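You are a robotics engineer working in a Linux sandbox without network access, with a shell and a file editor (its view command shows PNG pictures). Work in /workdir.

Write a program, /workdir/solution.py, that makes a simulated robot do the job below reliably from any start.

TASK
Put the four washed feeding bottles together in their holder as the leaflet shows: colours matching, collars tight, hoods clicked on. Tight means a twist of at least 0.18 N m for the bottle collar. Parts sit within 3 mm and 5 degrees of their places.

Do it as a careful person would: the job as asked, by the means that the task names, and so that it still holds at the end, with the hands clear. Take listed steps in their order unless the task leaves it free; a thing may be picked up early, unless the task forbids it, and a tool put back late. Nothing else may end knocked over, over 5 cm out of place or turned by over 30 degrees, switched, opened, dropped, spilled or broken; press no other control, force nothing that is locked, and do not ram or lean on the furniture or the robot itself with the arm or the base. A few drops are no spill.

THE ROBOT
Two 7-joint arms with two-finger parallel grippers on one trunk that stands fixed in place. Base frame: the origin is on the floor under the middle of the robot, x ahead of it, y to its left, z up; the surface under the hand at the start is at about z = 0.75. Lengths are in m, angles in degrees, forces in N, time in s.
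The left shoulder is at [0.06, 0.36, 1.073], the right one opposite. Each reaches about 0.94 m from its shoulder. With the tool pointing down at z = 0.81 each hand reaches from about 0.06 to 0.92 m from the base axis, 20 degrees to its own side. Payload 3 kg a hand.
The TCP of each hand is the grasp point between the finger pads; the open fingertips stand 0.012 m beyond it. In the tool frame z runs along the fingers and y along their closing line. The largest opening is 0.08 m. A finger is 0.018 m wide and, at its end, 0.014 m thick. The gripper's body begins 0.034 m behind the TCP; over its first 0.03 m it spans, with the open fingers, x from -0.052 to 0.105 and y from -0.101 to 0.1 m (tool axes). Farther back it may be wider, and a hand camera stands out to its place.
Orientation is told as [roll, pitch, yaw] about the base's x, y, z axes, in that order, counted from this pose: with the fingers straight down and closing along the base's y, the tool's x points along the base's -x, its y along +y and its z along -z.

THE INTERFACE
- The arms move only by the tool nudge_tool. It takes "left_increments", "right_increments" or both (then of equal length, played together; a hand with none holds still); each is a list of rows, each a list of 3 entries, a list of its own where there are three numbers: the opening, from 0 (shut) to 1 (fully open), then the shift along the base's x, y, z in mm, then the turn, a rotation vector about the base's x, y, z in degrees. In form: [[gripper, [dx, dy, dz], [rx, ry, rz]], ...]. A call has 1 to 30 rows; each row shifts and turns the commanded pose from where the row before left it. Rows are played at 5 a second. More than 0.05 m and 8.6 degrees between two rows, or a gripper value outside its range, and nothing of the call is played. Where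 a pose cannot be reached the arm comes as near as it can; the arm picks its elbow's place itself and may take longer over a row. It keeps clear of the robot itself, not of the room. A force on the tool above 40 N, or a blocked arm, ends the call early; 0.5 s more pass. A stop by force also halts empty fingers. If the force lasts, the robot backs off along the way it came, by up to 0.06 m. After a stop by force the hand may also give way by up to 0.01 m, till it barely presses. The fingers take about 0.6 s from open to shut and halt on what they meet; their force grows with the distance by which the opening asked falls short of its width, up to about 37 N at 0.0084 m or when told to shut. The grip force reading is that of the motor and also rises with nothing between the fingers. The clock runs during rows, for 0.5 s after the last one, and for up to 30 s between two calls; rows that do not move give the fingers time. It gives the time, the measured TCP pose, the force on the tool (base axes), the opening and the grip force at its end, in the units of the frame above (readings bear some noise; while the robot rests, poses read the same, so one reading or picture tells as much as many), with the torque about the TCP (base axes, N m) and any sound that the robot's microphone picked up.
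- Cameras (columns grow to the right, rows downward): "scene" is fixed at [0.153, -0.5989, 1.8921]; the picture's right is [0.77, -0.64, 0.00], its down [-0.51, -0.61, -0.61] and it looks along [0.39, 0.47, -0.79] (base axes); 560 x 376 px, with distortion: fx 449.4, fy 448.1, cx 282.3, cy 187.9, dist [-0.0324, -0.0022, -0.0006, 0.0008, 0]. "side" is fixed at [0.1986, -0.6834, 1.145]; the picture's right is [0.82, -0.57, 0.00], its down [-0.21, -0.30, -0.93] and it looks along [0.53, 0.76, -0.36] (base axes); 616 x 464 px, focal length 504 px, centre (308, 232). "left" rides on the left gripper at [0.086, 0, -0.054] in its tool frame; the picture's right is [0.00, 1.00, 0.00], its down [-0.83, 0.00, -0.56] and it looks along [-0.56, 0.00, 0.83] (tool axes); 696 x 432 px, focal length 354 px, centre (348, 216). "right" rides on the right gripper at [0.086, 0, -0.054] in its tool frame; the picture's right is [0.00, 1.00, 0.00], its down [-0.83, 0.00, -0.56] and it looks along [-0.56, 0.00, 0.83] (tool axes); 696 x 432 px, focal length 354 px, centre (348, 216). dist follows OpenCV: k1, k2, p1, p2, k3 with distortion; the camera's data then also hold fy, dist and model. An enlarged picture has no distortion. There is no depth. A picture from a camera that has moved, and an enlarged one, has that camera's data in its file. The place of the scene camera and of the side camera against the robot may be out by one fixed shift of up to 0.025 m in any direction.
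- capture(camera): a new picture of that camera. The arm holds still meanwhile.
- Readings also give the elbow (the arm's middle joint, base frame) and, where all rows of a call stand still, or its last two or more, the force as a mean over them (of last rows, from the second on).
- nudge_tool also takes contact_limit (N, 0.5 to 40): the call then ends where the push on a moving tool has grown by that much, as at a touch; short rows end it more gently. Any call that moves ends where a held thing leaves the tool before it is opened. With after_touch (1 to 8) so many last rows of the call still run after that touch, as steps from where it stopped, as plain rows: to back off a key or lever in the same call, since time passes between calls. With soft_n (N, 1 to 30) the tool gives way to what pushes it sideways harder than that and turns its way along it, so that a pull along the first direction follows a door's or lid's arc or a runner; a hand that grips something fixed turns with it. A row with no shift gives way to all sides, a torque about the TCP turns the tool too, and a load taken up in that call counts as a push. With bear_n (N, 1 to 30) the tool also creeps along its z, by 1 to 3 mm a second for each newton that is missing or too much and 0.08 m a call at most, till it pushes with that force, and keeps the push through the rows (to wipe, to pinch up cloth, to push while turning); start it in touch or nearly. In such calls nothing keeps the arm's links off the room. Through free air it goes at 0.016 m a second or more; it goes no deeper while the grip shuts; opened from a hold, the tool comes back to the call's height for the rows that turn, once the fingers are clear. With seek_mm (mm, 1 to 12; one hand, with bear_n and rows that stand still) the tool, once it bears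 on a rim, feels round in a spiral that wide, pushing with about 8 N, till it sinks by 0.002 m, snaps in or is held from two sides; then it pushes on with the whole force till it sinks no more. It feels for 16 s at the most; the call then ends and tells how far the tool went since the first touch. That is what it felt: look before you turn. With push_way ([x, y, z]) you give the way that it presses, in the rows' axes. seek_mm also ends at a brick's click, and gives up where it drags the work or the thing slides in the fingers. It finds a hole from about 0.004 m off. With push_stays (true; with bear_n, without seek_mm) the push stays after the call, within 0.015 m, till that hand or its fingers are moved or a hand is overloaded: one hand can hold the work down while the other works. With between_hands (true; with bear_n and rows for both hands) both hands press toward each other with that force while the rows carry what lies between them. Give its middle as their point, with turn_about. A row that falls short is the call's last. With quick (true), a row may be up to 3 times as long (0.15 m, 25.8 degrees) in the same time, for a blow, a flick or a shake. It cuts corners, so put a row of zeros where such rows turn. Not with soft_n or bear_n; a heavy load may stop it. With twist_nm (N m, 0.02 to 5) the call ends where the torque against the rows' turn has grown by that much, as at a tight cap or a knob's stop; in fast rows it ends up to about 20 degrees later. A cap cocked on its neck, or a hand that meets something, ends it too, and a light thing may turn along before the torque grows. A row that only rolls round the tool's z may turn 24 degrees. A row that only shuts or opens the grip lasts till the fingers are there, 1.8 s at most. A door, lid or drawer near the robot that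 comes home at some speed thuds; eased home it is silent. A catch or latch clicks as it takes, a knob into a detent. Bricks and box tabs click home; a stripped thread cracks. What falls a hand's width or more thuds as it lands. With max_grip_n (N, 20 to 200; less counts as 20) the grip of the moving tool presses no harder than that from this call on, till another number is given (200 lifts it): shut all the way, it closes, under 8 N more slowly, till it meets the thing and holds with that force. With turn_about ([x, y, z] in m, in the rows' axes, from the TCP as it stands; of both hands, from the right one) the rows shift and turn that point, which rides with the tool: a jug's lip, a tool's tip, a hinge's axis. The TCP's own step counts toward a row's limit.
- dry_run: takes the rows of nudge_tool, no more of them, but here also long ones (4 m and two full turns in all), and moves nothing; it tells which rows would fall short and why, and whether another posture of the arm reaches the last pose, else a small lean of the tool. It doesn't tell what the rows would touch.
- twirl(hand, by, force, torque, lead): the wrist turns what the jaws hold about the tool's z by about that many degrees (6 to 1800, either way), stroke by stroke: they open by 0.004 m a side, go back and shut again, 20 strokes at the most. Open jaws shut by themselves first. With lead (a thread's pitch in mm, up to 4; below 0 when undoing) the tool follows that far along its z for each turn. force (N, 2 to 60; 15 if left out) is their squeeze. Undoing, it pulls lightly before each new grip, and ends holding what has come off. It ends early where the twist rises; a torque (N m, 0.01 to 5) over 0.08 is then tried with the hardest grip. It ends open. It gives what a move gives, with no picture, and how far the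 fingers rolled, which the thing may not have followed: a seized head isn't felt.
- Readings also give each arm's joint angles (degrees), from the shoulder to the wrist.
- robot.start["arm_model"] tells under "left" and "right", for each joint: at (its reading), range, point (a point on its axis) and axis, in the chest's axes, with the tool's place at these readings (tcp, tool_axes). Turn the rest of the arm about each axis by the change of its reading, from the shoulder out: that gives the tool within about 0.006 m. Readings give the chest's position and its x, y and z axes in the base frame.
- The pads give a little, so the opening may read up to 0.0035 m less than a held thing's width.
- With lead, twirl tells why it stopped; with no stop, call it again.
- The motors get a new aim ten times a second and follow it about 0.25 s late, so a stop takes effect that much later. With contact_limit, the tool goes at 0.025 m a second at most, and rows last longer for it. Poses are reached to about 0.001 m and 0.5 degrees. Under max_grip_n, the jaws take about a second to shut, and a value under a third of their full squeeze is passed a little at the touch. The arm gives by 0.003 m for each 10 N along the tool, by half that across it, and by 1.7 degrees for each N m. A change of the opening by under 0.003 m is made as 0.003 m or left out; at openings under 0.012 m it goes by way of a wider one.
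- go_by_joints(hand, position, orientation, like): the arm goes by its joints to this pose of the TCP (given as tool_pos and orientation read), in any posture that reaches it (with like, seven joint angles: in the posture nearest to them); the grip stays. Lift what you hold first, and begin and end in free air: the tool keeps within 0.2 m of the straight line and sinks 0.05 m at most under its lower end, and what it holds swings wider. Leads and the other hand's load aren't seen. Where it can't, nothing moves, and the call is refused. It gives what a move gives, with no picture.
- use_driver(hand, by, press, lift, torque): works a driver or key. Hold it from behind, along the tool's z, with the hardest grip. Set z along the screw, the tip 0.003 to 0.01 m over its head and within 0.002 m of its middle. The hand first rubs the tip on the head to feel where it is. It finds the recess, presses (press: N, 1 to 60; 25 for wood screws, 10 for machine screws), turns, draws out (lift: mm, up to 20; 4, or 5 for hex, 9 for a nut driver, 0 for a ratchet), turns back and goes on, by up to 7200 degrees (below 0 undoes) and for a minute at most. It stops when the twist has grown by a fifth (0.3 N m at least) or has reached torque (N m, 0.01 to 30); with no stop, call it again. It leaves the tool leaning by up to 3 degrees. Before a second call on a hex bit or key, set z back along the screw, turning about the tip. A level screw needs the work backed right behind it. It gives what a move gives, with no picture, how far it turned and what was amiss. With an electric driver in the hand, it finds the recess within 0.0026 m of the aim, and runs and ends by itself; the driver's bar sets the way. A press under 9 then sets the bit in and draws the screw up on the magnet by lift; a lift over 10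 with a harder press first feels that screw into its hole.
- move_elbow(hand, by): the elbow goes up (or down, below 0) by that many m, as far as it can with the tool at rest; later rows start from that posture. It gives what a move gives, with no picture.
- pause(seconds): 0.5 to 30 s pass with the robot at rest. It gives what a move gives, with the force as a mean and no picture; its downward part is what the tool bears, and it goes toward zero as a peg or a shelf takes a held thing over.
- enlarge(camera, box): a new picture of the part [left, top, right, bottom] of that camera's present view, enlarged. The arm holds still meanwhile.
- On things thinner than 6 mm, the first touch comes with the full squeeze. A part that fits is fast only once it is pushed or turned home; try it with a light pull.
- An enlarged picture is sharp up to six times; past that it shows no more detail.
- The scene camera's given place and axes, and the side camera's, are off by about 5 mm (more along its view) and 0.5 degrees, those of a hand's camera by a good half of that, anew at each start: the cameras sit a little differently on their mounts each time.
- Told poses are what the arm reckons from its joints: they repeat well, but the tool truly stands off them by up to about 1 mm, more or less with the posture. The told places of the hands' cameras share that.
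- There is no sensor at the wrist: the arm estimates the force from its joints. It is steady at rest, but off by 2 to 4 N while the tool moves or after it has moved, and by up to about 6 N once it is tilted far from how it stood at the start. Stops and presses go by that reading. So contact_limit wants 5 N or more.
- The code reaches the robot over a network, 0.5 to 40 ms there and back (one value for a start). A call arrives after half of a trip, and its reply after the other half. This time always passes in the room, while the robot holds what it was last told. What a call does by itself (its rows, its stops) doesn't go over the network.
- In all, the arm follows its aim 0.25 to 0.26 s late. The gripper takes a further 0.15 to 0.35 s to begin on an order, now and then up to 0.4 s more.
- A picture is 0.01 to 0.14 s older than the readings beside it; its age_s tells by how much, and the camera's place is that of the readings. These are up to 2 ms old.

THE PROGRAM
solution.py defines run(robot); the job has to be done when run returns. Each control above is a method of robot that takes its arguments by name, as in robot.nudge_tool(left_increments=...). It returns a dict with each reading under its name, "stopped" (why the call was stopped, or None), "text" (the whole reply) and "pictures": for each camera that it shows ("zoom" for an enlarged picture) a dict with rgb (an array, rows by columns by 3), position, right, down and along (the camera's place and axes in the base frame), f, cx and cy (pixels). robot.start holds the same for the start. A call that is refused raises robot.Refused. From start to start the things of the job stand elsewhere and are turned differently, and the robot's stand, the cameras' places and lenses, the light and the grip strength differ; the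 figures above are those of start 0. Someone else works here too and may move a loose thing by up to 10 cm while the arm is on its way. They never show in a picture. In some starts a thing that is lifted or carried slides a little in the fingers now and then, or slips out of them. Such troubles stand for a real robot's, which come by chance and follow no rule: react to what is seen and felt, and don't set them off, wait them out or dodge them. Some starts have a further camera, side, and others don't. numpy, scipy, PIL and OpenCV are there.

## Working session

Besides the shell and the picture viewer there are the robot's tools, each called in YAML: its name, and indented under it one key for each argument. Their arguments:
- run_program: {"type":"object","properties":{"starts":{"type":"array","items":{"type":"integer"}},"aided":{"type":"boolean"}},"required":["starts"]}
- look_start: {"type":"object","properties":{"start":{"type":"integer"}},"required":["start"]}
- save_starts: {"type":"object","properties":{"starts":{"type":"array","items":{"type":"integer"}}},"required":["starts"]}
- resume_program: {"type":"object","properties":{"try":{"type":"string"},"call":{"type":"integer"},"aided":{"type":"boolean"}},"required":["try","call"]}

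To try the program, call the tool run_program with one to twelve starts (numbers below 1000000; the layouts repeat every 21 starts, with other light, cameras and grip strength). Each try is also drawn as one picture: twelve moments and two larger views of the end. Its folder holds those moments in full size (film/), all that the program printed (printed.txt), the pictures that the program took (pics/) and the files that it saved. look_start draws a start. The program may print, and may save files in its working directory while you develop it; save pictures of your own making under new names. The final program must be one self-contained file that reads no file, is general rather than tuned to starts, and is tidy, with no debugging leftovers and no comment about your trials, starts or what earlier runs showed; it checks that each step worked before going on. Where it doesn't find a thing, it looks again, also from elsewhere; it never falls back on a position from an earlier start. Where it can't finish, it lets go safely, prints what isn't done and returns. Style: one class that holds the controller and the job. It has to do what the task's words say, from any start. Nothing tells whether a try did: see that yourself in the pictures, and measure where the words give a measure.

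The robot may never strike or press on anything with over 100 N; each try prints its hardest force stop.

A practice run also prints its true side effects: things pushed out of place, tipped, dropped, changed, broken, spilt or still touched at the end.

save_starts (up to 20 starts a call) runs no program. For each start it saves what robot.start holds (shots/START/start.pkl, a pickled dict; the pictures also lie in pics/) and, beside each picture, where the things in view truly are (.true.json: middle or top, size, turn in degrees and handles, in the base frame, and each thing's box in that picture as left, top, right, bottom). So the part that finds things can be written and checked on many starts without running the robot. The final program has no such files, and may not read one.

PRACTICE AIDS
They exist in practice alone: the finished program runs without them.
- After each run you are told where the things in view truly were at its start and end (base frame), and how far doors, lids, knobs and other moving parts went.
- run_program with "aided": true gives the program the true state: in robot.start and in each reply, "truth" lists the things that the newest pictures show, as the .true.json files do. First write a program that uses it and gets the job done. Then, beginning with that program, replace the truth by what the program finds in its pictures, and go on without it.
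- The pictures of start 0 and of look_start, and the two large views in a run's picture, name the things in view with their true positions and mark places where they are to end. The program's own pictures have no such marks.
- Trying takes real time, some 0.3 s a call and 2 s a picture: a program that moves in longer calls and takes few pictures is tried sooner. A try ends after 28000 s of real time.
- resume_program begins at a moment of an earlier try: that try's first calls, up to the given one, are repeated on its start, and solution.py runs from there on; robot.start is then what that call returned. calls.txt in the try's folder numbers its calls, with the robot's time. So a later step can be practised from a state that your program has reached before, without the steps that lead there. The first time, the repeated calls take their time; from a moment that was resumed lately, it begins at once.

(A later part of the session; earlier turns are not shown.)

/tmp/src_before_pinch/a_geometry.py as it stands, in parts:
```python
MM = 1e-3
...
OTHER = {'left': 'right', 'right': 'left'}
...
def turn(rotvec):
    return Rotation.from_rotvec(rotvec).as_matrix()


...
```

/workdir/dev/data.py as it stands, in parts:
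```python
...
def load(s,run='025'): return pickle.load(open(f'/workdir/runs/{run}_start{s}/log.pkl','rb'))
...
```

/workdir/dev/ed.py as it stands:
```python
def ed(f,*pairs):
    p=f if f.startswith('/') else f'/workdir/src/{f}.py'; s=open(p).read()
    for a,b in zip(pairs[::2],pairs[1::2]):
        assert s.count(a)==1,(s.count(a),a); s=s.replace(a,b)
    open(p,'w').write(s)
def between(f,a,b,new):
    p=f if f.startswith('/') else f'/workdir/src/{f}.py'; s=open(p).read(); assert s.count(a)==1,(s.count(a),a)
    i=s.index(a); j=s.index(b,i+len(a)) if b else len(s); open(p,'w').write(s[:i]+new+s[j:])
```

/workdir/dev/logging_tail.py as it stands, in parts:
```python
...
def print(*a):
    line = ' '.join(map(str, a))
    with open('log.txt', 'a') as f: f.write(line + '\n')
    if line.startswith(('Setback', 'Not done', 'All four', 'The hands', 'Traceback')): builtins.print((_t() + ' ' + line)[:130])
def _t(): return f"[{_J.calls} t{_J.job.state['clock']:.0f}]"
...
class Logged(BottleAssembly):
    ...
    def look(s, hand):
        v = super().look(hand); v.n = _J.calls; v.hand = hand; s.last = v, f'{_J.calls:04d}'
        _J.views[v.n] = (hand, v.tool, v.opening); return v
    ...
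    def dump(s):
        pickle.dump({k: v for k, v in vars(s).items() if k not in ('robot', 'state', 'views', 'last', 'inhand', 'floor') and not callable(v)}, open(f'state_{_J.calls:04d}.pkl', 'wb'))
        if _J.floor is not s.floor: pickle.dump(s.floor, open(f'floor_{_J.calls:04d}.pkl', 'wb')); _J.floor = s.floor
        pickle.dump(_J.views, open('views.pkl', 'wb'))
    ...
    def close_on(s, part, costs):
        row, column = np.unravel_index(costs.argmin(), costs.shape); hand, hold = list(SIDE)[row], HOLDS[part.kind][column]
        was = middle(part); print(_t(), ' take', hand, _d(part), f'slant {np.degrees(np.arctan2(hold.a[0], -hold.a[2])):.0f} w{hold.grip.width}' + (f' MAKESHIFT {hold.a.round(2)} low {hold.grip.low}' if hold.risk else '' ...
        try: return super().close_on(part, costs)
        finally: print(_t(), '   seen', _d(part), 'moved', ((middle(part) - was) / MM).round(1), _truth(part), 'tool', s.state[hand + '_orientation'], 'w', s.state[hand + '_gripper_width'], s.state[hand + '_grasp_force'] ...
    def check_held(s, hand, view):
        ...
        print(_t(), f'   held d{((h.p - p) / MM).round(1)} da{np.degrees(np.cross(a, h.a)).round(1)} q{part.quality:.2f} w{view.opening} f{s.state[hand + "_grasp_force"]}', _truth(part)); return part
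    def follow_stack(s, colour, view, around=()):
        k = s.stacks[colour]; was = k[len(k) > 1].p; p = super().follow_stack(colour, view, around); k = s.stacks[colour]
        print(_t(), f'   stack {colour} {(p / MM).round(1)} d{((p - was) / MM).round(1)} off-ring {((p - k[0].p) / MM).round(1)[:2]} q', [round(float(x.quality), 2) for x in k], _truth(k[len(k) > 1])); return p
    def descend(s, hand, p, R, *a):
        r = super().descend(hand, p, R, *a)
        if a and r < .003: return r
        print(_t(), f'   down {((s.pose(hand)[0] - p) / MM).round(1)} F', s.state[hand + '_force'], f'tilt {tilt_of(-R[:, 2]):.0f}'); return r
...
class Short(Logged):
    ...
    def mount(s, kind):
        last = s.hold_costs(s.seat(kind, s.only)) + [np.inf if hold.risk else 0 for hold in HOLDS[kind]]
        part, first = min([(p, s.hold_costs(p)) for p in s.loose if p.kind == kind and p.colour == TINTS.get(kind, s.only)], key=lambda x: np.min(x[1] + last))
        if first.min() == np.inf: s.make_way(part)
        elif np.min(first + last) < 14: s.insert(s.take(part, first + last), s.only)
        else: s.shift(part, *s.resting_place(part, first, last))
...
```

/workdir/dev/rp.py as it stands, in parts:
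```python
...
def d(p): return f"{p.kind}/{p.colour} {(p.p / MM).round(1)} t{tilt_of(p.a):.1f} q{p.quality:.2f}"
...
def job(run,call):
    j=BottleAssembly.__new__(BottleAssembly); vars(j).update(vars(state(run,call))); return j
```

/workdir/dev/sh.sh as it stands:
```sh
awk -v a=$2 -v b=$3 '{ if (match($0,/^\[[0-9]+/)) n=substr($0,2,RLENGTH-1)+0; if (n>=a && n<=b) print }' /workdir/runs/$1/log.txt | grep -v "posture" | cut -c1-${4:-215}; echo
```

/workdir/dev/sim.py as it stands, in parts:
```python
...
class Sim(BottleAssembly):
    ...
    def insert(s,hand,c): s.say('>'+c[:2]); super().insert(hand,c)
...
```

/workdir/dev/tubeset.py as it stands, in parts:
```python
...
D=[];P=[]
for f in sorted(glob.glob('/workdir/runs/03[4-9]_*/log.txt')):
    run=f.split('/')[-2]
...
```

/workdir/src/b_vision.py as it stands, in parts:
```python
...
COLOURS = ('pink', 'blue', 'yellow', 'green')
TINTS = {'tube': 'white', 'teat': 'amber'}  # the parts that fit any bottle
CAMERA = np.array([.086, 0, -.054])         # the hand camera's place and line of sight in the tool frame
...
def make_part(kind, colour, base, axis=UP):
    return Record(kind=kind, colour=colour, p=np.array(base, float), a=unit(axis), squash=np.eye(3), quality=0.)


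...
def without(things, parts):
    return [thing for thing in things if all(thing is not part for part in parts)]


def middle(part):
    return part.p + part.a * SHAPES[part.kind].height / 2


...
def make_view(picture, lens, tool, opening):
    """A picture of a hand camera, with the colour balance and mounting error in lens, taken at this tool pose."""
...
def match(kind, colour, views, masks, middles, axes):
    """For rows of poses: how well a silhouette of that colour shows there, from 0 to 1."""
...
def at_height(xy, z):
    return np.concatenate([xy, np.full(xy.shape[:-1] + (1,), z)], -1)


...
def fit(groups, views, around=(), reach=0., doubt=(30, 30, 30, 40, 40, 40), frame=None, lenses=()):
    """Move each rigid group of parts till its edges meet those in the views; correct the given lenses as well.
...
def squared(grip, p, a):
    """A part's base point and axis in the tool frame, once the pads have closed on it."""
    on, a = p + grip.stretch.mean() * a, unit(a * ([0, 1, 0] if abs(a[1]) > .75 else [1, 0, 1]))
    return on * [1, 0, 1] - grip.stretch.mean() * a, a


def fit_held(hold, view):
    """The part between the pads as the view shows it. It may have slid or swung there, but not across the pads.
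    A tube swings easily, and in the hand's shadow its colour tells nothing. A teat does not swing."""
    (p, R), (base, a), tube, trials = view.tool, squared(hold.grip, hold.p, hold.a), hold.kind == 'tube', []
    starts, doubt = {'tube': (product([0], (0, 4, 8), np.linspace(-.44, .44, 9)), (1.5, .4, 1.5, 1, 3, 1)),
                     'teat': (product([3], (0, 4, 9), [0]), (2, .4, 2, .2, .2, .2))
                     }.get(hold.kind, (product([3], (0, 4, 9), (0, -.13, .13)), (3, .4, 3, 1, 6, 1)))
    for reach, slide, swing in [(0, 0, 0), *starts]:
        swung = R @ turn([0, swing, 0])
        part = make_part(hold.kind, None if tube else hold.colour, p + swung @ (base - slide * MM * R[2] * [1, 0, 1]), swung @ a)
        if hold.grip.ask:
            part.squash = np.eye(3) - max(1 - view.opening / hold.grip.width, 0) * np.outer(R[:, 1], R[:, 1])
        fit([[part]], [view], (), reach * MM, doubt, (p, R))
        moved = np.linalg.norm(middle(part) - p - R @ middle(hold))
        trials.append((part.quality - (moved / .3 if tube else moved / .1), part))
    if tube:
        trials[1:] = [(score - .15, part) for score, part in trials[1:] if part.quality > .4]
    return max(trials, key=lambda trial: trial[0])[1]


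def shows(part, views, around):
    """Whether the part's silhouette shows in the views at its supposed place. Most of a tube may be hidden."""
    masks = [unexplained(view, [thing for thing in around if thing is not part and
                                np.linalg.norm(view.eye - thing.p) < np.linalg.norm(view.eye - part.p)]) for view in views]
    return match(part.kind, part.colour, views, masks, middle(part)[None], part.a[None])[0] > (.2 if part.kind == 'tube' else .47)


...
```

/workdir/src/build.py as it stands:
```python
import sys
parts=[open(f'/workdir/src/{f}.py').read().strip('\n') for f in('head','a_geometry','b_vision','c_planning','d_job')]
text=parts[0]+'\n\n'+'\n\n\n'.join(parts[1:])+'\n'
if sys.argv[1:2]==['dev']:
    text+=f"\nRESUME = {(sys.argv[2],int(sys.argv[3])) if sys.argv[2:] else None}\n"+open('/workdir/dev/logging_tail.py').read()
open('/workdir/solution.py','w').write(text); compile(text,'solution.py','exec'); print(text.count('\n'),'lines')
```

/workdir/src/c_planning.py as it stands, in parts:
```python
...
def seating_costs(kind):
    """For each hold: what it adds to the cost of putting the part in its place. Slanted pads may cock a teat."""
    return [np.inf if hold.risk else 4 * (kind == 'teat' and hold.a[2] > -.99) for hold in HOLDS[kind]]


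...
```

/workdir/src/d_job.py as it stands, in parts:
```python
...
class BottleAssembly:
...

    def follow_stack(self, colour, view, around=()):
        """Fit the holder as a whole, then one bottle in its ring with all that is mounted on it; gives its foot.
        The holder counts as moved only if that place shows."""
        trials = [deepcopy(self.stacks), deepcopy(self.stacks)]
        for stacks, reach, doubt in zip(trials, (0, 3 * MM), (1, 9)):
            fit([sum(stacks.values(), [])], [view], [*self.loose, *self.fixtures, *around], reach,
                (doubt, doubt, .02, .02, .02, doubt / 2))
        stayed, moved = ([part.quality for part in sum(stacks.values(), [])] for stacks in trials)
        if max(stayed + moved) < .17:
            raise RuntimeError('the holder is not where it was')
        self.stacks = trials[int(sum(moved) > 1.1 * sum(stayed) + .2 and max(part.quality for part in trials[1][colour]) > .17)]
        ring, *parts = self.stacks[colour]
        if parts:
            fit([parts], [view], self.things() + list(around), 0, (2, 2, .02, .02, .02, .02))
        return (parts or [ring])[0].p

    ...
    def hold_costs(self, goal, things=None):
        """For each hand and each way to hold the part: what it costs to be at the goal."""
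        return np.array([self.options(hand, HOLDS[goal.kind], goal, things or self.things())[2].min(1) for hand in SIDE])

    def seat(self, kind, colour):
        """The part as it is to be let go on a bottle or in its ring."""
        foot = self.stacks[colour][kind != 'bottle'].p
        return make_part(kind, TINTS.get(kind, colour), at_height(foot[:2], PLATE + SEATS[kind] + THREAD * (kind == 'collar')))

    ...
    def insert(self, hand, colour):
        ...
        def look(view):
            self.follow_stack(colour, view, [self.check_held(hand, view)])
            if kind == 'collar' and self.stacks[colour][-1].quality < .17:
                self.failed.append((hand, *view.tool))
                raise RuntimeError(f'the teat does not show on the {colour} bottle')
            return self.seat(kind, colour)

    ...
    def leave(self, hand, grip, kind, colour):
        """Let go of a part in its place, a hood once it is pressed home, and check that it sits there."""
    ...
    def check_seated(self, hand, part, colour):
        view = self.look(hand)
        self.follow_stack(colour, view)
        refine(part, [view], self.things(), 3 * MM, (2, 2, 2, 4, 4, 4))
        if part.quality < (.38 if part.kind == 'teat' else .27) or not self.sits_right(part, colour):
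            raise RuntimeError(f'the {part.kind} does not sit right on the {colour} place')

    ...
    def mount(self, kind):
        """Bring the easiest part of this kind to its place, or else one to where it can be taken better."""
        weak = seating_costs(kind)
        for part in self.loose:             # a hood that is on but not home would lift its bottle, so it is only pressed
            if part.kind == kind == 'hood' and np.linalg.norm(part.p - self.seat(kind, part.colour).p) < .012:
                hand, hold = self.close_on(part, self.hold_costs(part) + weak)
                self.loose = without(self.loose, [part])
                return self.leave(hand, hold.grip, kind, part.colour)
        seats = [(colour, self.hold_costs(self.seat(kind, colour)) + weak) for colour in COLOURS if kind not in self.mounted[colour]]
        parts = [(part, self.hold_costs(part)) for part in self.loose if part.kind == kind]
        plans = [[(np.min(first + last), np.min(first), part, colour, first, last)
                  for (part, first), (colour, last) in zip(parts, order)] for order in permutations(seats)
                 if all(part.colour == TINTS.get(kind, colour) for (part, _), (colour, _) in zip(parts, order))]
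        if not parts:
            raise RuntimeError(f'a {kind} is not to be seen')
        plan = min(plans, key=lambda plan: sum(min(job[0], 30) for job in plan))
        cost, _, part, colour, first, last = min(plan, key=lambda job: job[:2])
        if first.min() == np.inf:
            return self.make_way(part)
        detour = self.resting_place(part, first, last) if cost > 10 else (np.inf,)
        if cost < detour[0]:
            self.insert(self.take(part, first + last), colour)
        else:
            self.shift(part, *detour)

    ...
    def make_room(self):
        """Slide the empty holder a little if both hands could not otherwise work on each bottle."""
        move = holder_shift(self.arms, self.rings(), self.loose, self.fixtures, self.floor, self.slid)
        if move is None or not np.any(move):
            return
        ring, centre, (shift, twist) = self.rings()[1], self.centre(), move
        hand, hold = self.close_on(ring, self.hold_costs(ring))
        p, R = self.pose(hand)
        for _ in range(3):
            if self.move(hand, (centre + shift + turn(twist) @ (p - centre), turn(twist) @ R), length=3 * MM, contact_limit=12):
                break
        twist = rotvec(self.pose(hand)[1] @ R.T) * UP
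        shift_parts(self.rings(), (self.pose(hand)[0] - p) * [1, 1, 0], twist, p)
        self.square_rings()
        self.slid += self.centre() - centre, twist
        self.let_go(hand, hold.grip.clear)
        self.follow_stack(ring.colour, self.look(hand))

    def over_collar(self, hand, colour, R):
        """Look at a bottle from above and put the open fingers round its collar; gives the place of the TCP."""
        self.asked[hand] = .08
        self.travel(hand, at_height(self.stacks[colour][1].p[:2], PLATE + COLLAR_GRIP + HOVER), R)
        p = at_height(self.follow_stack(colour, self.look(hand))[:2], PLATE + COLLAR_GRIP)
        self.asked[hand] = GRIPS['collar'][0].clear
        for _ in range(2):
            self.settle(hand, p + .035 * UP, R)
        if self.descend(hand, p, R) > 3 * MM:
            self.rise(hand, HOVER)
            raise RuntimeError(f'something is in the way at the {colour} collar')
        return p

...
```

```bash
cd /workdir; cat > /tmp/st.py <<'EOF'
import glob,re,collections
C=collections.defaultdict(lambda:[0,0,0])
for f in sorted(glob.glob('/workdir/runs/04[02]_*/log.txt')+glob.glob('/workdir/runs/039_*/log.txt')):
    kind=None
    L=open(f).read().split('\n')
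    for i,l in enumerate(L):
        m=re.match(r'\[(\d+) t\d+\]  take (\w+) (\w+)/\w+ \[(.*?)\].*slant (\S+) w(\S+)',l)
        if m: kind=m.group(3); slant=int(m.group(5))
        m=re.match(r'\[(\d+) t\d+\]    stack (\w+) .* q \[(.*?)\]',l)
        if m and kind:
            q=eval(m.group(3)); q=q if isinstance(q,tuple) else (q,)
            key=(kind,slant,'seated' if 'seated' in L[i+1] else 'ins')
            C[key][0]+=1; C[key][1]+=max(q)<.17
        if 'holder is not where' in l: print(f.split('/')[-2],kind,slant,L[i-2][:100])
for k in sorted(C): print(k,C[k][:2])
EOF
python3 /tmp/st.py; ls runs | tail -30
```

```text
040_start345 tube 60 [326 t610]    held d[ 0.7 -0.4  0.9] da[0.  0.9 0.1] q0.73 w0.0135 f43.3  ERR [ 0.   0.  -0.3] tilt 
042_start362 tube 60 [223 t403]    held d[ 0.2  0.2 -0.5] da[-0.  -0.3 -0.1] q0.63 w0.0137 f33.2  ERR [-0.8 -1.6  0.5] ti
042_start362 tube 60 [296 t542]    held d[0.3 0.5 0.5] da[-0.1  0.5 -0.1] q0.44 w0.013 f33.3  ERR [-0.5 -1.1  0.8] tilt 0
042_start362 tube 60 [366 t681]    held d[ 2.8 -0.1  4. ] da[0.  2.6 0. ] q0.28 w0.0129 f32.5  ERR [ 0.  -1.9  0.8] tilt 
042_start362 tube 60 [440 t822]    held d[0.5 0.6 1.1] da[-0.1  0.6 -0.1] q0.63 w0.013 f32.9  ERR [-1.1 -0.9  0.8] tilt 0
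042_start369 tube 60 [262 t445]    held d[-1.8 -0.7 -2.7] da[ 0.1 -1.9  0.2] q0.42 w0.0139 f32.1  ERR [ 0.9  1.9 -0.1] ti
('bottle', -30, 'ins') [3, 0]
('bottle', -30, 'seated') [3, 0]
('bottle', -15, 'ins') [6, 0]
('bottle', -15, 'seated') [6, 0]
('bottle', 0, 'ins') [70, 0]
('bottle', 0, 'seated') [70, 0]
('bottle', 15, 'ins') [8, 0]
('bottle', 15, 'seated') [8, 0]
('bottle', 75, 'ins') [1, 1]
('bottle', 75, 'seated') [1, 1]
('collar', -15, 'ins') [16, 0]
('collar', -15, 'seated') [4, 0]
('collar', 0, 'ins') [80, 0]
('collar', 0, 'seated') [20, 0]
('collar', 15, 'ins') [16, 0]
('collar', 15, 'seated') [4, 0]
('collar', 45, 'ins') [1, 0]
('hood', -30, 'ins') [2, 0]
('hood', -30, 'seated') [2, 0]
('hood', -15, 'ins') [3, 0]
('hood', -15, 'seated') [3, 0]
('hood', 0, 'ins') [19, 0]
('hood', 0, 'seated') [19, 0]
('hood', 15, 'ins') [4, 0]
('hood', 15, 'seated') [4, 0]
('ring', 0, 'ins') [16, 2]
('teat', -30, 'ins') [3, 0]
('teat', -30, 'seated') [3, 0]
('teat', -15, 'ins') [7, 0]
('teat', -15, 'seated') [7, 0]
('teat', 0, 'ins') [59, 0]
('teat', 0, 'seated') [59, 0]
('teat', 15, 'ins') [6, 0]
('teat', 15, 'seated') [6, 0]
('teat', 30, 'ins') [2, 0]
('teat', 30, 'seated') [2, 0]
('tube', -75, 'ins') [2, 2]
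('tube', -75, 'seated') [2, 2]
('tube', -60, 'ins') [2, 0]
('tube', -60, 'seated') [2, 0]
('tube', -45, 'ins') [7, 0]
('tube', -45, 'seated') [7, 0]
('tube', -30, 'ins') [8, 0]
('tube', -30, 'seated') [8, 0]
('tube', -15, 'ins') [2, 0]
('tube', -15, 'seated') [2, 0]
('tube', 0, 'ins') [12, 0]
('tube', 0, 'seated') [12, 0]
('tube', 45, 'ins') [41, 0]
('tube', 45, 'seated') [40, 1]
('tube', 60, 'ins') [14, 12]
('tube', 60, 'seated') [14, 0]
038_start6
038_start9
039_start109
039_start11
039_start12
039_start6
039_start9
040_start336
040_start340
040_start341
040_start342
040_start344
040_start345
040_start348
040_start349
040_start351
040_start356
041_start342
042_start358
042_start359
042_start360
042_start362
042_start363
042_start364
042_start366
042_start367
042_start369
042_start370
042_start376
042_start377
```

```bash
cd /workdir; cat > dev/_t.py <<'EOF'
exec(open('/workdir/dev/ed.py').read())
ed('d_job', '''    def follow_stack(self, colour, view, around=()):
        """Fit the holder as a whole, then one bottle in its ring with all that is mounted on it; gives its foot.
        The holder counts as moved only if that place shows."""
        trials = [deepcopy(self.stacks), deepcopy(self.stacks)]
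        for stacks, reach, doubt in zip(trials, (0, 3 * MM), (1, 9)):
            fit([sum(stacks.values(), [])], [view], [*self.loose, *self.fixtures, *around], reach,
                (doubt, doubt, .02, .02, .02, doubt / 2))
        stayed, moved = ([part.quality for part in sum(stacks.values(), [])] for stacks in trials)
        if max(stayed + moved) < .17:
            raise RuntimeError('the holder is not where it was')
        self.stacks = trials[int(sum(moved) > 1.1 * sum(stayed) + .2 and max(part.quality for part in trials[1][colour]) > .17)]
''', '''    def fit_holder(self, view, around=(), reach=0., doubt=1):
        """A copy of the stacks, fitted to the view as one body, and how well each of their parts shows."""
        stacks = deepcopy(self.stacks)
        parts = sum(stacks.values(), [])
        fit([parts], [view], [*self.loose, *self.fixtures, *around], reach, (doubt, doubt, .02, .02, .02, doubt / 2))
        return stacks, [part.quality for part in parts]

    def follow_stack(self, hand, colour, view, around=()):
        """Fit the holder as a whole, then one bottle in its ring with all that is mounted on it; gives its foot.
        The holder counts as moved only if that place shows. Where none of it shows, the other hand looks for it."""
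        (kept, stayed), (shifted, moved) = self.fit_holder(view, around), self.fit_holder(view, around, 3 * MM, 9)
        if max(stayed + moved) < .17 and max(self.fit_holder(self.look(OTHER[hand]))[1]) < .3:
            raise RuntimeError('the holder is not where it was')
        self.stacks = shifted if sum(moved) > 1.1 * sum(stayed) + .2 and max(part.quality for part in shifted[colour]) > .17 else kept
''',
'self.follow_stack(colour, view, [self.check_held(hand, view)])', 'self.follow_stack(hand, colour, view, [self.check_held(hand, view)])',
'''        self.follow_stack(colour, view)
        refine''', '''        self.follow_stack(hand, colour, view)
        refine''',
'self.follow_stack(ring.colour, self.look(hand))', 'self.follow_stack(hand, ring.colour, self.look(hand))',
'p = at_height(self.follow_stack(colour, self.look(hand))[:2]', 'p = at_height(self.follow_stack(hand, colour, self.look(hand))[:2]',
'''        self.follow_stack(colour, self.look(hand))
        p = side''', '''        self.follow_stack(hand, colour, self.look(hand))
        p = side''',
'''        """Bring the easiest part of this kind to its place, or else one to where it can be taken better."""
        weak = seating_costs(kind)
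        for part in self.loose:             # a hood that is on but not home would lift its bottle, so it is only pressed
            if part.kind == kind == 'hood' and np.linalg.norm(part.p - self.seat(kind, part.colour).p) < .012:
                hand, hold = self.close_on(part, self.hold_costs(part) + weak)
                self.loose = without(self.loose, [part])
                return self.leave(hand, hold.grip, kind, part.colour)
        seats = [(colour, self.hold_costs(self.seat(kind, colour)) + weak) for colour in COLOURS if kind not in self.mounted[colour]]
        parts = [(part, self.hold_costs(part)) for part in self.loose if part.kind == kind]
''', '''        """Bring the easiest part of this kind to its place, or else one to where it can be taken better.
        A part that is perched on a place of its own comes first."""
        parts = [part for part in self.loose if part.kind == kind]
        places = [colour for colour in COLOURS if kind not in self.mounted[colour]]
        things, weak = self.things(), seating_costs(kind)
        for part, colour in product(parts, places):
            off = middle(part) - middle(self.seat(kind, colour))
            if part.colour == TINTS.get(kind, colour) and np.linalg.norm(off[:2]) < .03:
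                if kind == 'hood' and np.linalg.norm(off) < .012:       # lifting it would lift its bottle, so it is only pressed
                    hand, hold = self.close_on(part, self.hold_costs(part) + weak)
                    self.loose = without(self.loose, [part])
                    return self.leave(hand, hold.grip, kind, colour)
                parts, places, things = [part], [colour], without(self.things(), [part])
        seats = [(colour, self.hold_costs(self.seat(kind, colour), things) + weak) for colour in places]
        parts = [(part, self.hold_costs(part)) for part in parts]
''')
EOF
./py dev/_t.py
python3 - <<'EOF'
import re
for f in '/workdir/dev/logging_tail.py','/workdir/dev/sim.py':
    s=open(f).read()
    print([l for l in s.split('\n') if 'follow_stack' in l])
s=open('/workdir/dev/logging_tail.py').read()
s=s.replace("def follow_stack(s, colour, view, around=()):","def follow_stack(s, hand, colour, view, around=()):").replace("super().follow_stack(colour, view, around)","super().follow_stack(hand, colour, view, around)")
s=s.replace("    def descend(s, hand, p, R, *a):","""    def fit_holder(s, view, *a):
        r = super().fit_holder(view, *a)
        if not a: print(_t(), '   OTHER CAMERA', np.round(r[1], 2), ((r[0]['pink'][0].p - s.stacks['pink'][0].p) / MM).round(1))
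        return r
    def descend(s, hand, p, R, *a):""")
open('/workdir/dev/logging_tail.py','w').write(s)
s=open('/workdir/dev/sim.py').read()
s=re.sub(r"def follow_stack\((\w+), ?colour",r"def follow_stack(\1,hand,colour",s)
open('/workdir/dev/sim.py','w').write(s)
s=open('/workdir/dev/tubeset.py').read()
s=s.replace("glob.glob('/workdir/runs/03[4-9]_*/log.txt')","glob.glob('/workdir/runs/03[4-9]_*/log.txt')+glob.glob('/workdir/runs/04[02]_*/log.txt')")
open('/workdir/dev/tubeset.py','w').write(s)
EOF
grep -n follow_stack dev/sim.py
cat > dev/_t.py <<'EOF'
import sys; sys.path.insert(0,'/workdir/dev')
from rp import *
j=job('042_start359',327)
j.insert=lambda hand,colour: print('insert',hand,colour)
j.take=lambda part,costs: print('take',d(part),costs.min(),np.unravel_index(costs.argmin(),costs.shape))
j.set_down=lambda hand,rest: print('set',d(rest))
j.mount('tube')
EOF
./py dev/_t.py; ./py dev/tubeset.py; sh dev/sh.sh 042_start359 255 330 | cut -c1-220
```

```text
['    def follow_stack(s, colour, view, around=()):', '        k = s.stacks[colour]; was = k[len(k) > 1].p; p = super().follow_stack(colour, view, around); k = s.stacks[colour]']
['    def follow_stack(s,c,*a,**k): k=s.stacks[c]; k[-1].quality=.8; return k[len(k)>1].p']
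77:    def follow_stack(s,c,*a,**k): k=s.stacks[c]; k[-1].quality=.8; return k[len(k)>1].p
take tube/white [691.9 249.1 809.6] t9.9 q0.38 2.875611883194334 (np.int64(0), np.int64(9))
insert None pink
539 304
lying + 137 close along 1.1 1.3 [-1.1  4.7] survey along 1.7 1.7 [-1.8  5.9]
lying - 41 close along 0.3 1.0 [-1.7  2.7] survey along 2.4 2.5 [-0.8  6.2]
stem 57 close along 0.1 1.2 [-3.2  2.7] survey along 0.1 1.5 [-4.6  3.9]
upright 32 close along 0.7 0.5 [-0.3  2. ] survey along 0.6 0.5 [-0.2  1.8]
[259 t454]    stack green [712.8   4.5 760. ] d[0.4 0.3 0. ] off-ring [0.1 0.2] q [0.8, 0.6]  ERR [1.8 1.5 0. ] tilt 0
[259 t454]    seated tube/white [712.2   4.4 806.9] t1 q0.48 off [-0.6 -0.1  0.9]  ERR [0.8 1.5 0.9] tilt 0
[259 t454] STEP tube wall 1079 cpu 120
[259 t454]  take left tube/white [600.  396.2 762. ] t78 q0.69 slant -45 w0.015
[270 t476]    down [-0.2 -0.7  0.4] F [-1.3, -0.9, 2.7] tilt 38
[273 t481]    seen tube/white [599.5 398.3 761.7] t77 q0.73 moved [-0.8  2.2 -0.1]  ERR [-0.8 -1.7  0.7] tilt 78 tool [27.5, 28.3, -72.3] w 0.0136 39.4
[276 t483]    held d[-5.8  0.   7.8] da[ 0.  -1.4 -0. ] q0.59 w0.0134 f40.3  ERR [ 3.3 -1.1 -6.8] tilt 78
[283 t491]    held d[ 5.   0.1 -5.4] da[ 0.   3.6 -0. ] q0.54 w0.0134 f40.4  ERR [ 1.6 -3.3  0.6] tilt 3
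[283 t491]    stack pink [692.9 237.6 760. ] d[-1.5 -0.5  0. ] off-ring [ 0.  -0.1] q [0.0, 0.74]  ERR [-0.1  1.6  0. ] tilt 0
[286 t500]    stop stopped in row 26 (left hand): the force on the tool changed by as much as was asked None [0.6916, 0.2449, 0.8965] F [-0.3, 0.6, 0.0] w 0.0134
[287 t501]    stop stopped in row 3 (left hand): the force on the tool changed by as much as was asked None [0.6919, 0.2452, 0.8965] F [-0.8, 1.6, 0.0] w 0.0134
[287 t501]    down [1.  0.9 6.2] F [-0.8, 1.6, 0.0] tilt 47
[292 t507]    stack pink [692.8 237.5 760. ] d[-0.1 -0.1  0. ] off-ring [ 0.1 -0.2] q [0.0, 0.75]  ERR [-0.2  1.5  0. ] tilt 0
[292 t507]    seated tube/white [692.4 248.  808. ] t10 q0.39 off [-0.5 10.4  2. ]  ERR [ 1.1 -3.2 -1.7] tilt 13
[292 t507] FAILED
Setback: the tube does not sit right on the pink place
[327 t556] SURVEY [0.7023 0.1198 0.76  ] 4 blocks; wanted [] cpu 27 [array([-3.9,  0.9,  1.1]), array([1.9, 0.7, 3. ])]
   weak: []
[327 t556] STEP tube wall 1360 cpu 156
[327 t556] FAILED
Setback: there is no way to move the white tube
```

```bash
cd /workdir; sed -i 's/def follow_stack(s,c,\*a/def follow_stack(s,h,c,*a/' dev/sim.py; cat > dev/_t.py <<'EOF'
import sys; sys.path.insert(0,'/workdir/dev')
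from rp import *
from multiprocessing import Pool
D,P=pickle.load(open('/tmp/tubes.pkl','rb'))
D=[x for x in D if x.n==0]
def cands(x):
    view=make_view(x.pic,x.lens,x.tool,x.opening); hold=x.first
    (p, R), (base, a) = view.tool, squared(hold.grip, hold.p, hold.a); out=[]
    for reach, slide, swing in [(0, 0, 0), *product([0], (0, 4, 8), np.linspace(-.44, .44, 9))]:
        swung = R @ turn([0, swing, 0])
        part = make_part(hold.kind, None, p + swung @ (base - slide * MM * R[2] * [1, 0, 1]), swung @ a)
        fit([[part]], [view], (), reach * MM, (1.5, .4, 1.5, 1, 3, 1), (p, R))
        out.append((part.quality,(part.p-p)@R,part.a@R))
    return out
with Pool(2) as pool: C=pool.map(cands,D)
for x in D: del x.pic,x.rgb
pickle.dump((D,C),open('/tmp/tc.pkl','wb'))
print(len(D))
EOF
time ./py dev/_t.py
```

```text
263
real	0m41.085s
user	1m13.725s
sys	0m0.609s
```

```bash
cd /workdir; cat > dev/_t.py <<'EOF'
import sys; sys.path.insert(0,'/workdir/dev')
from rp import *
D,C=pickle.load(open('/tmp/tc.pkl','rb'))
def choose(x,c,pen,per,qmin):
    T=[]
    for k,(q,p,a) in enumerate(c):
        mid=p+a*.041; moved=np.linalg.norm(mid-middle(x.first))
        if k and q<=qmin: continue
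        T.append((q-moved/per-(pen if k else 0),k,mid,q))
    s,k,mid,q=max(T,key=lambda t:t[0])
    if q<=.25: mid=middle(x.first)
    return k,mid,q
K=[(x,c) for x,c in zip(D,C) if x.w>.01]
print(len(K))
for pen,per,qmin in (.15,.3,.4),(.15,.1,.4),(.15,.05,.4),(.25,.3,.4),(.25,.1,.4),(.35,.3,.4),(.2,.3,.6),(9,.3,.4):
    E=np.array([np.linalg.norm((choose(x,c,pen,per,qmin)[1]-x.true))/MM for x,c in K])
    print(pen,per,qmin,E.mean().round(2),[(E>t).sum() for t in (2.5,3.5,5,7)],sum(choose(x,c,pen,per,qmin)[0]>0 for x,c in K))
for x,c in K:
    k,mid,q=choose(x,c,.15,.3,.4); e=(mid-x.true)/MM; e0=(c[0][1]+c[0][2]*.041-x.true)/MM
    if k or np.linalg.norm(e)>3: print(x.run,x.c,x.slant,'k',k,'q %.2f q0 %.2f'%(q,c[0][0]),'err',e.round(1),'err0',e0.round(1),'prior',((middle(x.first)-x.true)/MM).round(1),x.tilt)
EOF
time ./py dev/_t.py
```

```text
200
0.15 0.3 0.4 1.68 [np.int64(30), np.int64(11), np.int64(1), np.int64(1)] 6
0.15 0.1 0.4 1.65 [np.int64(29), np.int64(10), np.int64(0), np.int64(0)] 5
0.15 0.05 0.4 1.7 [np.int64(29), np.int64(11), np.int64(1), np.int64(1)] 4
0.25 0.3 0.4 1.65 [np.int64(30), np.int64(10), np.int64(0), np.int64(0)] 4
0.25 0.1 0.4 1.71 [np.int64(30), np.int64(11), np.int64(1), np.int64(1)] 3
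0.35 0.3 0.4 1.73 [np.int64(32), np.int64(12), np.int64(1), np.int64(1)] 1
0.2 0.3 0.6 1.72 [np.int64(31), np.int64(11), np.int64(1), np.int64(1)] 0
9 0.3 0.4 1.72 [np.int64(31), np.int64(11), np.int64(1), np.int64(1)] 0
034_start275 207 45.0 k 0 q 0.43 q0 0.43 err [ 2.9  0.1 -1. ] err0 [ 2.9  0.1 -1. ] prior [ 2.1  0.4 -1.6] 79
034_start278 411 -30.0 k 4 q 0.57 q0 0.25 err [-0.3 -1.2  0.3] err0 [ 3.1 -1.1 -1.8] prior [ 3.3  0.1 -2.3] 74
034_start285 190 45.0 k 0 q 0.41 q0 0.41 err [ 2.8 -0.5 -2.1] err0 [ 2.8 -0.5 -2.1] prior [ 2.1 -0.5 -2.8] 78
035_start295 319 75.0 k 22 q 0.43 q0 0.21 err [0.3 1.2 0.9] err0 [ 1.4  1.3 -2.4] prior [ 1.5  1.3 -2.1] 84
035_start297 187 45.0 k 0 q 0.57 q0 0.57 err [ 3.1 -1.2 -1.9] err0 [ 3.1 -1.2 -1.9] prior [ 2.9 -0.7 -3. ] 69
035_start297 217 60.0 k 0 q 0.34 q0 0.34 err [ 3.7 -0.4 -1.6] err0 [ 3.7 -0.4 -1.6] prior [ 3.3 -0.4 -2.3] 78
035_start298 289 60.0 k 0 q 0.44 q0 0.44 err [ 2.4 -2.9 -0.2] err0 [ 2.4 -2.9 -0.2] prior [ 3.4 -2.4  0.8] 81
035_start300 259 60.0 k 0 q 0.62 q0 0.62 err [ 3.1  0.5 -1.6] err0 [ 3.1  0.5 -1.6] prior [ 2.5  0.4 -2.5] 78
035_start300 291 60.0 k 14 q 0.55 q0 0.25 err [ 0.8 -0.8 -0.2] err0 [ 3.  -0.6 -0.4] prior [ 0.7 -0.6 -2.8] 78
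037_start324 419 60.0 k 0 q 0.51 q0 0.51 err [ 2.1 -2.3 -1.2] err0 [ 2.1 -2.3 -1.2] prior [ 2.3 -2.  -1. ] 79
037_start325 190 45.0 k 0 q 0.52 q0 0.52 err [ 2.8 -0.1 -1.3] err0 [ 2.8 -0.1 -1.3] prior [ 2.7  0.2 -1.9] 71
037_start328 304 45.0 k 8 q 0.50 q0 0.19 err [ 1.5  0.7 -2. ] err0 [ -8.7  -0.2 -10.1] prior [ -8.8  -0.3 -10.4] 62
037_start331 202 60.0 k 0 q 0.36 q0 0.36 err [ 3.9 -1.1 -2.6] err0 [ 3.9 -1.1 -2.6] prior [ 3.8 -1.2 -2.7] 78
037_start331 234 45.0 k 0 q 0.57 q0 0.57 err [ 3.5 -0.7 -1.9] err0 [ 3.5 -0.7 -1.9] prior [ 3.8 -1.1 -3.1] 79
037_start334 191 45.0 k 0 q 0.47 q0 0.47 err [ 4.1 -0.4 -1.6] err0 [ 4.1 -0.4 -1.6] prior [ 3.4  0.  -2.8] 79
037_start334 253 60.0 k 0 q 0.58 q0 0.58 err [ 2.8 -2.  -1. ] err0 [ 2.8 -2.  -1. ] prior [ 2.9 -1.6 -0.4] 86
040_start342 208 60.0 k 6 q 0.50 q0 0.09 err [2.6 1.  3.6] err0 [1.  1.1 1.3] prior [-0.7  1.  -0.6] 78
042_start359 276 -45.0 k 23 q 0.59 q0 0.38 err [-5.1  0.2  5.7] err0 [ 0.5 -0.1 -0.2] prior [ 0.1  0.2 -1.3] 78
042_start376 261 60.0 k 0 q 0.14 q0 0.14 err [2.6 0.  1.6] err0 [ 2.3 -0.   1.2] prior [2.6 0.  1.6] 85
042_start377 304 45.0 k 0 q 0.38 q0 0.38 err [2.7 0.  2.1] err0 [2.7 0.  2.1] prior [ 1.9 -0.2  0.9] 80
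real	0m1.086s
user	0m0.902s
sys	0m0.064s
```

```bash
cd /workdir; sed -i 's/K=\[(x,c) for x,c in zip(D,C) if x.w>.01\]/K=[(x,c) for x,c in zip(D,C) if x.w<.01]/' dev/_t.py; ./py dev/_t.py | cut -c1-170
```

```text
63
0.15 0.3 0.4 2.61 [np.int64(24), np.int64(11), np.int64(4), np.int64(2)] 3
0.15 0.1 0.4 2.61 [np.int64(24), np.int64(11), np.int64(4), np.int64(2)] 3
0.15 0.05 0.4 2.61 [np.int64(24), np.int64(11), np.int64(4), np.int64(2)] 3
0.25 0.3 0.4 2.6 [np.int64(24), np.int64(11), np.int64(4), np.int64(2)] 1
0.25 0.1 0.4 2.6 [np.int64(24), np.int64(11), np.int64(4), np.int64(2)] 1
0.35 0.3 0.4 2.6 [np.int64(24), np.int64(11), np.int64(4), np.int64(2)] 1
0.2 0.3 0.6 2.6 [np.int64(24), np.int64(11), np.int64(4), np.int64(2)] 1
9 0.3 0.4 2.6 [np.int64(24), np.int64(11), np.int64(4), np.int64(2)] 0
034_start282 386 -90.0 k 14 q 0.62 q0 0.44 err [-1.9 -0.2  2.3] err0 [-1.6 -0.3  0.9] prior [-2.  -0.5 -0.5] 78
038_start109 55 -90.0 k 0 q 0.09 q0 0.09 err [-9.5 -1.  -3.5] err0 [-9.2 -1.3 -3.6] prior [-9.5 -1.  -3.5] 70
038_start109 153 90.0 k 0 q 0.08 q0 0.08 err [ 3.1  0.7 -2.1] err0 [ 3.5  0.6 -1.8] prior [ 3.1  0.7 -2.1] 78
038_start11 54 90.0 k 0 q 0.13 q0 0.13 err [ 4.7  0.9 -2.9] err0 [ 4.4  1.  -3.1] prior [ 4.7  0.9 -2.9] 76
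039_start109 54 -90.0 k 0 q 0.15 q0 0.15 err [-4.9 -0.4 -3.3] err0 [-4.9 -0.7 -3.4] prior [-4.9 -0.4 -3.3] 69
039_start109 79 -90.0 k 0 q 0.09 q0 0.09 err [-2.9  0.1 -0.6] err0 [-2.7  0.6 -0.4] prior [-2.9  0.1 -0.6] 78
039_start11 54 90.0 k 0 q 0.11 q0 0.11 err [ 2.6  1.  -1.4] err0 [ 2.6  1.  -1.7] prior [ 2.6  1.  -1.4] 78
039_start11 124 90.0 k 0 q 0.06 q0 0.06 err [ 3.1  0.2 -0.4] err0 [ 3.   0.4 -0.5] prior [ 3.1  0.2 -0.4] 70
039_start11 222 -90.0 k 0 q 0.17 q0 0.17 err [ 2.9 -0.  -2.7] err0 [ 2.7 -0.2 -2.9] prior [ 2.9 -0.  -2.7] 79
039_start12 59 90.0 k 0 q 0.09 q0 0.09 err [ 3.3 -0.1 -0.9] err0 [ 3.  -0.7 -0.8] prior [ 3.3 -0.1 -0.9] 70
039_start12 200 -90.0 k 0 q 0.19 q0 0.19 err [-3.4 -1.1 -2.7] err0 [-3.9 -1.8 -2.6] prior [-3.4 -1.1 -2.7] 72
039_start6 108 73.0 k 0 q 0.15 q0 0.15 err [ 0.8 -0.9 -4.5] err0 [ 0.1 -1.3 -4.4] prior [ 0.8 -0.9 -4.5] 75
039_start9 57 90.0 k 0 q 0.09 q0 0.09 err [10.5 -0.8 -3.6] err0 [ 9.7 -0.7 -3.8] prior [10.5 -0.8 -3.6] 68
039_start9 105 73.0 k 0 q 0.05 q0 0.05 err [ 3.7 -1.2 -2. ] err0 [ 3.4 -1.2 -2. ] prior [ 3.7 -1.2 -2. ] 82
040_start342 268 73.0 k 0 q 0.19 q0 0.19 err [-1.6 -0.2 -2.7] err0 [-1.2 -0.4 -2.8] prior [-1.6 -0.2 -2.7] 74
040_start344 293 86.0 k 4 q 0.76 q0 0.57 err [1.9 0.4 1.2] err0 [1.8 0.5 2. ] prior [-0.4  0.5  2.1] 78
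042_start366 235 90.0 k 0 q 0.13 q0 0.13 err [ 1.2 -1.2 -3.4] err0 [ 1.3 -1.3 -3.2] prior [ 1.2 -1.2 -3.4] 72
042_start366 297 90.0 k 0 q 0.17 q0 0.17 err [-1.2 -1.1 -3.4] err0 [-2.  -1.4 -3.8] prior [-1.2 -1.1 -3.4] 85
042_start369 59 90.0 k 0 q 0.06 q0 0.06 err [ 2.9 -0.9 -1.1] err0 [ 3.  -1.  -1.2] prior [ 2.9 -0.9 -1.1] 77
042_start370 273 76.0 k 14 q 0.78 q0 0.36 err [ 1.5 -1.5 -0.5] err0 [ 1.7 -1.4 -0.6] prior [-0.  -0.1 -0.8] 78
042_start377 277 86.0 k 0 q 0.71 q0 0.71 err [ 3.  -0.4  1.5] err0 [ 3.  -0.4  1.5] prior [2.1 0.4 1.8] 88
```

```bash
cd /workdir; cat > dev/_t.py <<'EOF'
exec(open('/workdir/dev/ed.py').read())
ed('b_vision','part.quality - (moved / .3 if tube else moved / .1), part','part.quality - moved / .1, part')
EOF
./py dev/_t.py; cat > /tmp/st.py <<'EOF'
import glob,re,collections
n=0
for f in sorted(glob.glob('/workdir/runs/04[02]_*/log.txt')+glob.glob('/workdir/runs/03[57]_*/log.txt')):
    kind=None
    L=open(f).read().split('\n')
    for i,l in enumerate(L):
        m=re.match(r'\[(\d+) t\d+\]  take (\w+) (\w+)/\w+ \[(.*?)\].*slant (\S+) w(\S+)',l)
        if m: kind=m.group(3); slant=int(m.group(5)); n+=kind=='teat'; i0=i
        if '   lost' in l:
            print(f.split('/')[-2],kind,slant); 
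            if kind=='teat': print('\n'.join('     '+x[:200] for x in L[i0:i+1] if ' down ' not in x))
print(n)
EOF
python3 /tmp/st.py
```

```text
035_start295 bottle 0
035_start298 teat -15
     [366 t571]  take right teat/amber [ 584.5 -416.9  751.4] t0 q0.65 slant -15 w0.025
     [376 t589]    stop stopped in row 3 (right hand): the held thing left the tool None [0.5841, -0.4173, 0.7701] F [1.2, 0.3, 0.1] w 0.0172
     [377 t591]    seen teat/amber [ 584.4 -417.6  751.1] t1 q0.70 moved [-0.1 -0.9 -0.3]  ERR [ 0.3 -0.8  0.9] tilt 0 tool [0.2, -16.0, 60.5] w 0.0217 0.2
     [380 t594]    lost teat/amber [ 582.8 -419.1  821.6] t6 q0.07 0.0213 0.1
035_start302 bottle 0
037_start326 teat 0
     [349 t549]  take right teat/amber [ 601.1 -247.5  759.1] t1 q0.68 slant 0 w0.025
     [359 t565]    stop stopped in row 3 (right hand): the held thing left the tool None [0.6009, -0.247, 0.776] F [-1.2, 1.0, 0.7] w 0.0178
     [360 t567]    seen teat/amber [ 600.7 -247.2  759.1] t0 q0.62 moved [-0.7  0.4  0. ]  ERR [-0.4 -0.2  0.9] tilt 0 tool [0.0, -0.3, 0.2] w 0.0218 3.2
     [361 t568]    stop stopped in row 2 (right hand): the held thing left the tool None [0.601, -0.2467, 0.8029] F [-1.4, 0.2, -2.8] w 0.0178
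     [363 t569]    lost teat/amber [ 600.4 -246.9  784.1] t7 q0.11 0.0214 0.0
037_start326 teat 0
     [431 t686]  take right teat/amber [ 601.1 -247.6  759.5] t0 q0.68 slant 0 w0.025
     [441 t702]    stop stopped in row 3 (right hand): the held thing left the tool None [0.6005, -0.2473, 0.7765] F [-1.4, 0.4, -0.7] w 0.0178
     [442 t703]    seen teat/amber [ 600.6 -247.   759.5] t0 q0.62 moved [-0.7  0.6 -0. ]  ERR [-0.5  0.   1.2] tilt 1 tool [0.2, -0.3, 0.3] w 0.0216 3.2
     [443 t704]    stop stopped in row 2 (right hand): the held thing left the tool None [0.6007, -0.2472, 0.8029] F [-2.3, -0.1, -1.7] w 0.0176
     [445 t705]    lost teat/amber [ 600.8 -247.3  783.9] t8 q0.14 0.0214 0.0
037_start326 teat 30
     [510 t813]  take right teat/amber [ 433.8 -267.5  758.4] t26 q0.52 slant 30 w0.025
     [520 t832]    stop stopped in row 3 (right hand): the held thing left the tool None [0.4246, -0.2673, 0.7758] F [-2.3, 1.0, -1.5] w 0.0178
     [523 t837]    seen teat/amber [ 433.3 -267.1  758.5] t27 q0.75 moved [-0.7  0.5 -0. ]  ERR [-0.1  0.1  0.2] tilt 26 tool [-6.9, 4.7, 12.7] w 0.0184 18.0
     [526 t839]    lost teat/amber [ 432.8 -267.6  828.1] t26 q0.04 0.0212 0.0
037_start333 bottle 0
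037_start335 tube 45
040_start336 bottle 0
040_start351 tube -30
040_start356 teat 15
     [364 t680]  take left teat/amber [570.5 -89.5 756.5] t20 q0.60 slant 15 w0.025
     [374 t698]    stop stopped in row 3 (left hand): the held thing left the tool None [0.5646, -0.0888, 0.7739] F [-0.6, -1.1, 1.7] w 0.0178
     [377 t703]    seen teat/amber [571.  -88.9 756.8] t21 q0.57 moved [0.4 0.4 0.3]  ERR [ 1.4 -0.   0.3] tilt 20 tool [-4.6, -5.1, 14.9] w 0.0186 20.4
     [380 t705]    lost teat/amber [567.7 -89.1 822.3] t13 q0.09 0.0215 0.1
042_start360 teat 0
     [299 t523]  take right teat/amber [ 647.2 -192.7  759.3] t1 q0.64 slant 0 w0.025
     [310 t546]    stop stopped in row 3 (right hand): the held thing left the tool None [0.6464, -0.1952, 0.7759] F [-0.2, -0.3, 0.3] w 0.0179
     [311 t548]    seen teat/amber [ 646.8 -193.9  759.2] t1 q0.61 moved [-0.6 -1.2 -0.1]  ERR [-1.3  0.9  0.9] tilt 0 tool [0.3, -0.7, 30.3] w 0.0218 0.0
     [314 t551]    lost teat/amber [ 649.3 -193.3  831.8] t1 q0.16 0.0216 0.0
042_start360 teat 0
     [351 t600]  take right teat/amber [ 647.1 -193.8  759.2] t0 q0.68 slant 0 w0.025
     [361 t643]    stop stopped in row 2 (right hand): the held thing left the tool None [0.648, -0.1953, 0.7761] F [0.5, -0.4, -1.2] w 0.0182
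     [364 t648]    seen teat/amber [ 648.  -194.4  759.2] t0 q0.64 moved [ 1.1 -0.9 -0.1]  ERR [0.1 0.4 0.9] tilt 0 tool [0.0, -0.9, 134.9] w 0.0221 3.7
     [365 t649]    stop stopped in row 2 (right hand): the held thing left the tool None [0.6474, -0.1953, 0.793] F [0.5, -0.3, -0.7] w 0.0216
     [367 t650]    lost teat/amber [ 651.2 -198.8  765.6] t0 q0.30 0.0216 0.0
042_start362 teat 0
     [729 t1333]  take left teat/amber [ 574.1 -138.2  758.9] t1 q0.59 slant 0 w0.025
     [740 t1356]    seen teat/amber [ 573.2 -140.3  758.9] t1 q0.54 moved [-1.2 -2.   0. ]  ERR [-3.  -1.4  0.7] tilt 0 tool [0.1, -0.4, 14.8] w 0.0219 2.7
     [743 t1358]    held d[0. 0. 0.] da[0. 0. 0.] q0.19 w0.0219 f2.9  ERR [-2.5 -0.8  0.4] tilt 0
     [748 t1364]    lost teat/amber [608.  188.8 903.2] t0 q0.39 0.0219 1.7
042_start366 teat 0
     [399 t726]  take right teat/amber [ 565.2 -237.9  758.7] t1 q0.67 slant 0 w0.025
     [409 t743]    seen teat/amber [ 564.8 -238.1  758.9] t0 q0.57 moved [-0.7 -0.3  0.1]  ERR [-0.3 -0.2  0.6] tilt 0 tool [0.1, -0.1, 0.1] w 0.0221 3.3
     [410 t743]    stop stopped in row 2 (right hand): the held thing left the tool None [0.5643, -0.2376, 0.7971] F [-1.8, -0.5, 1.2] w 0.0218
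     [412 t744]    lost teat/amber [ 564.5 -237.5  779.9] t0 q0.10 0.0218 0.0
042_start376 teat 0
     [364 t607]  take right teat/amber [ 564.7 -287.   758.3] t0 q0.64 slant 0 w0.025
     [374 t623]    seen teat/amber [ 565.2 -287.6  758.4] t1 q0.48 moved [ 0.5 -0.8  0.1]  tool [0.3, -1.0, 90.1] w 0.0211 0.1
     [377 t625]    lost teat/amber [ 565.1 -286.8  828.4] t1 q0.03 0.0211 0.0
144
```

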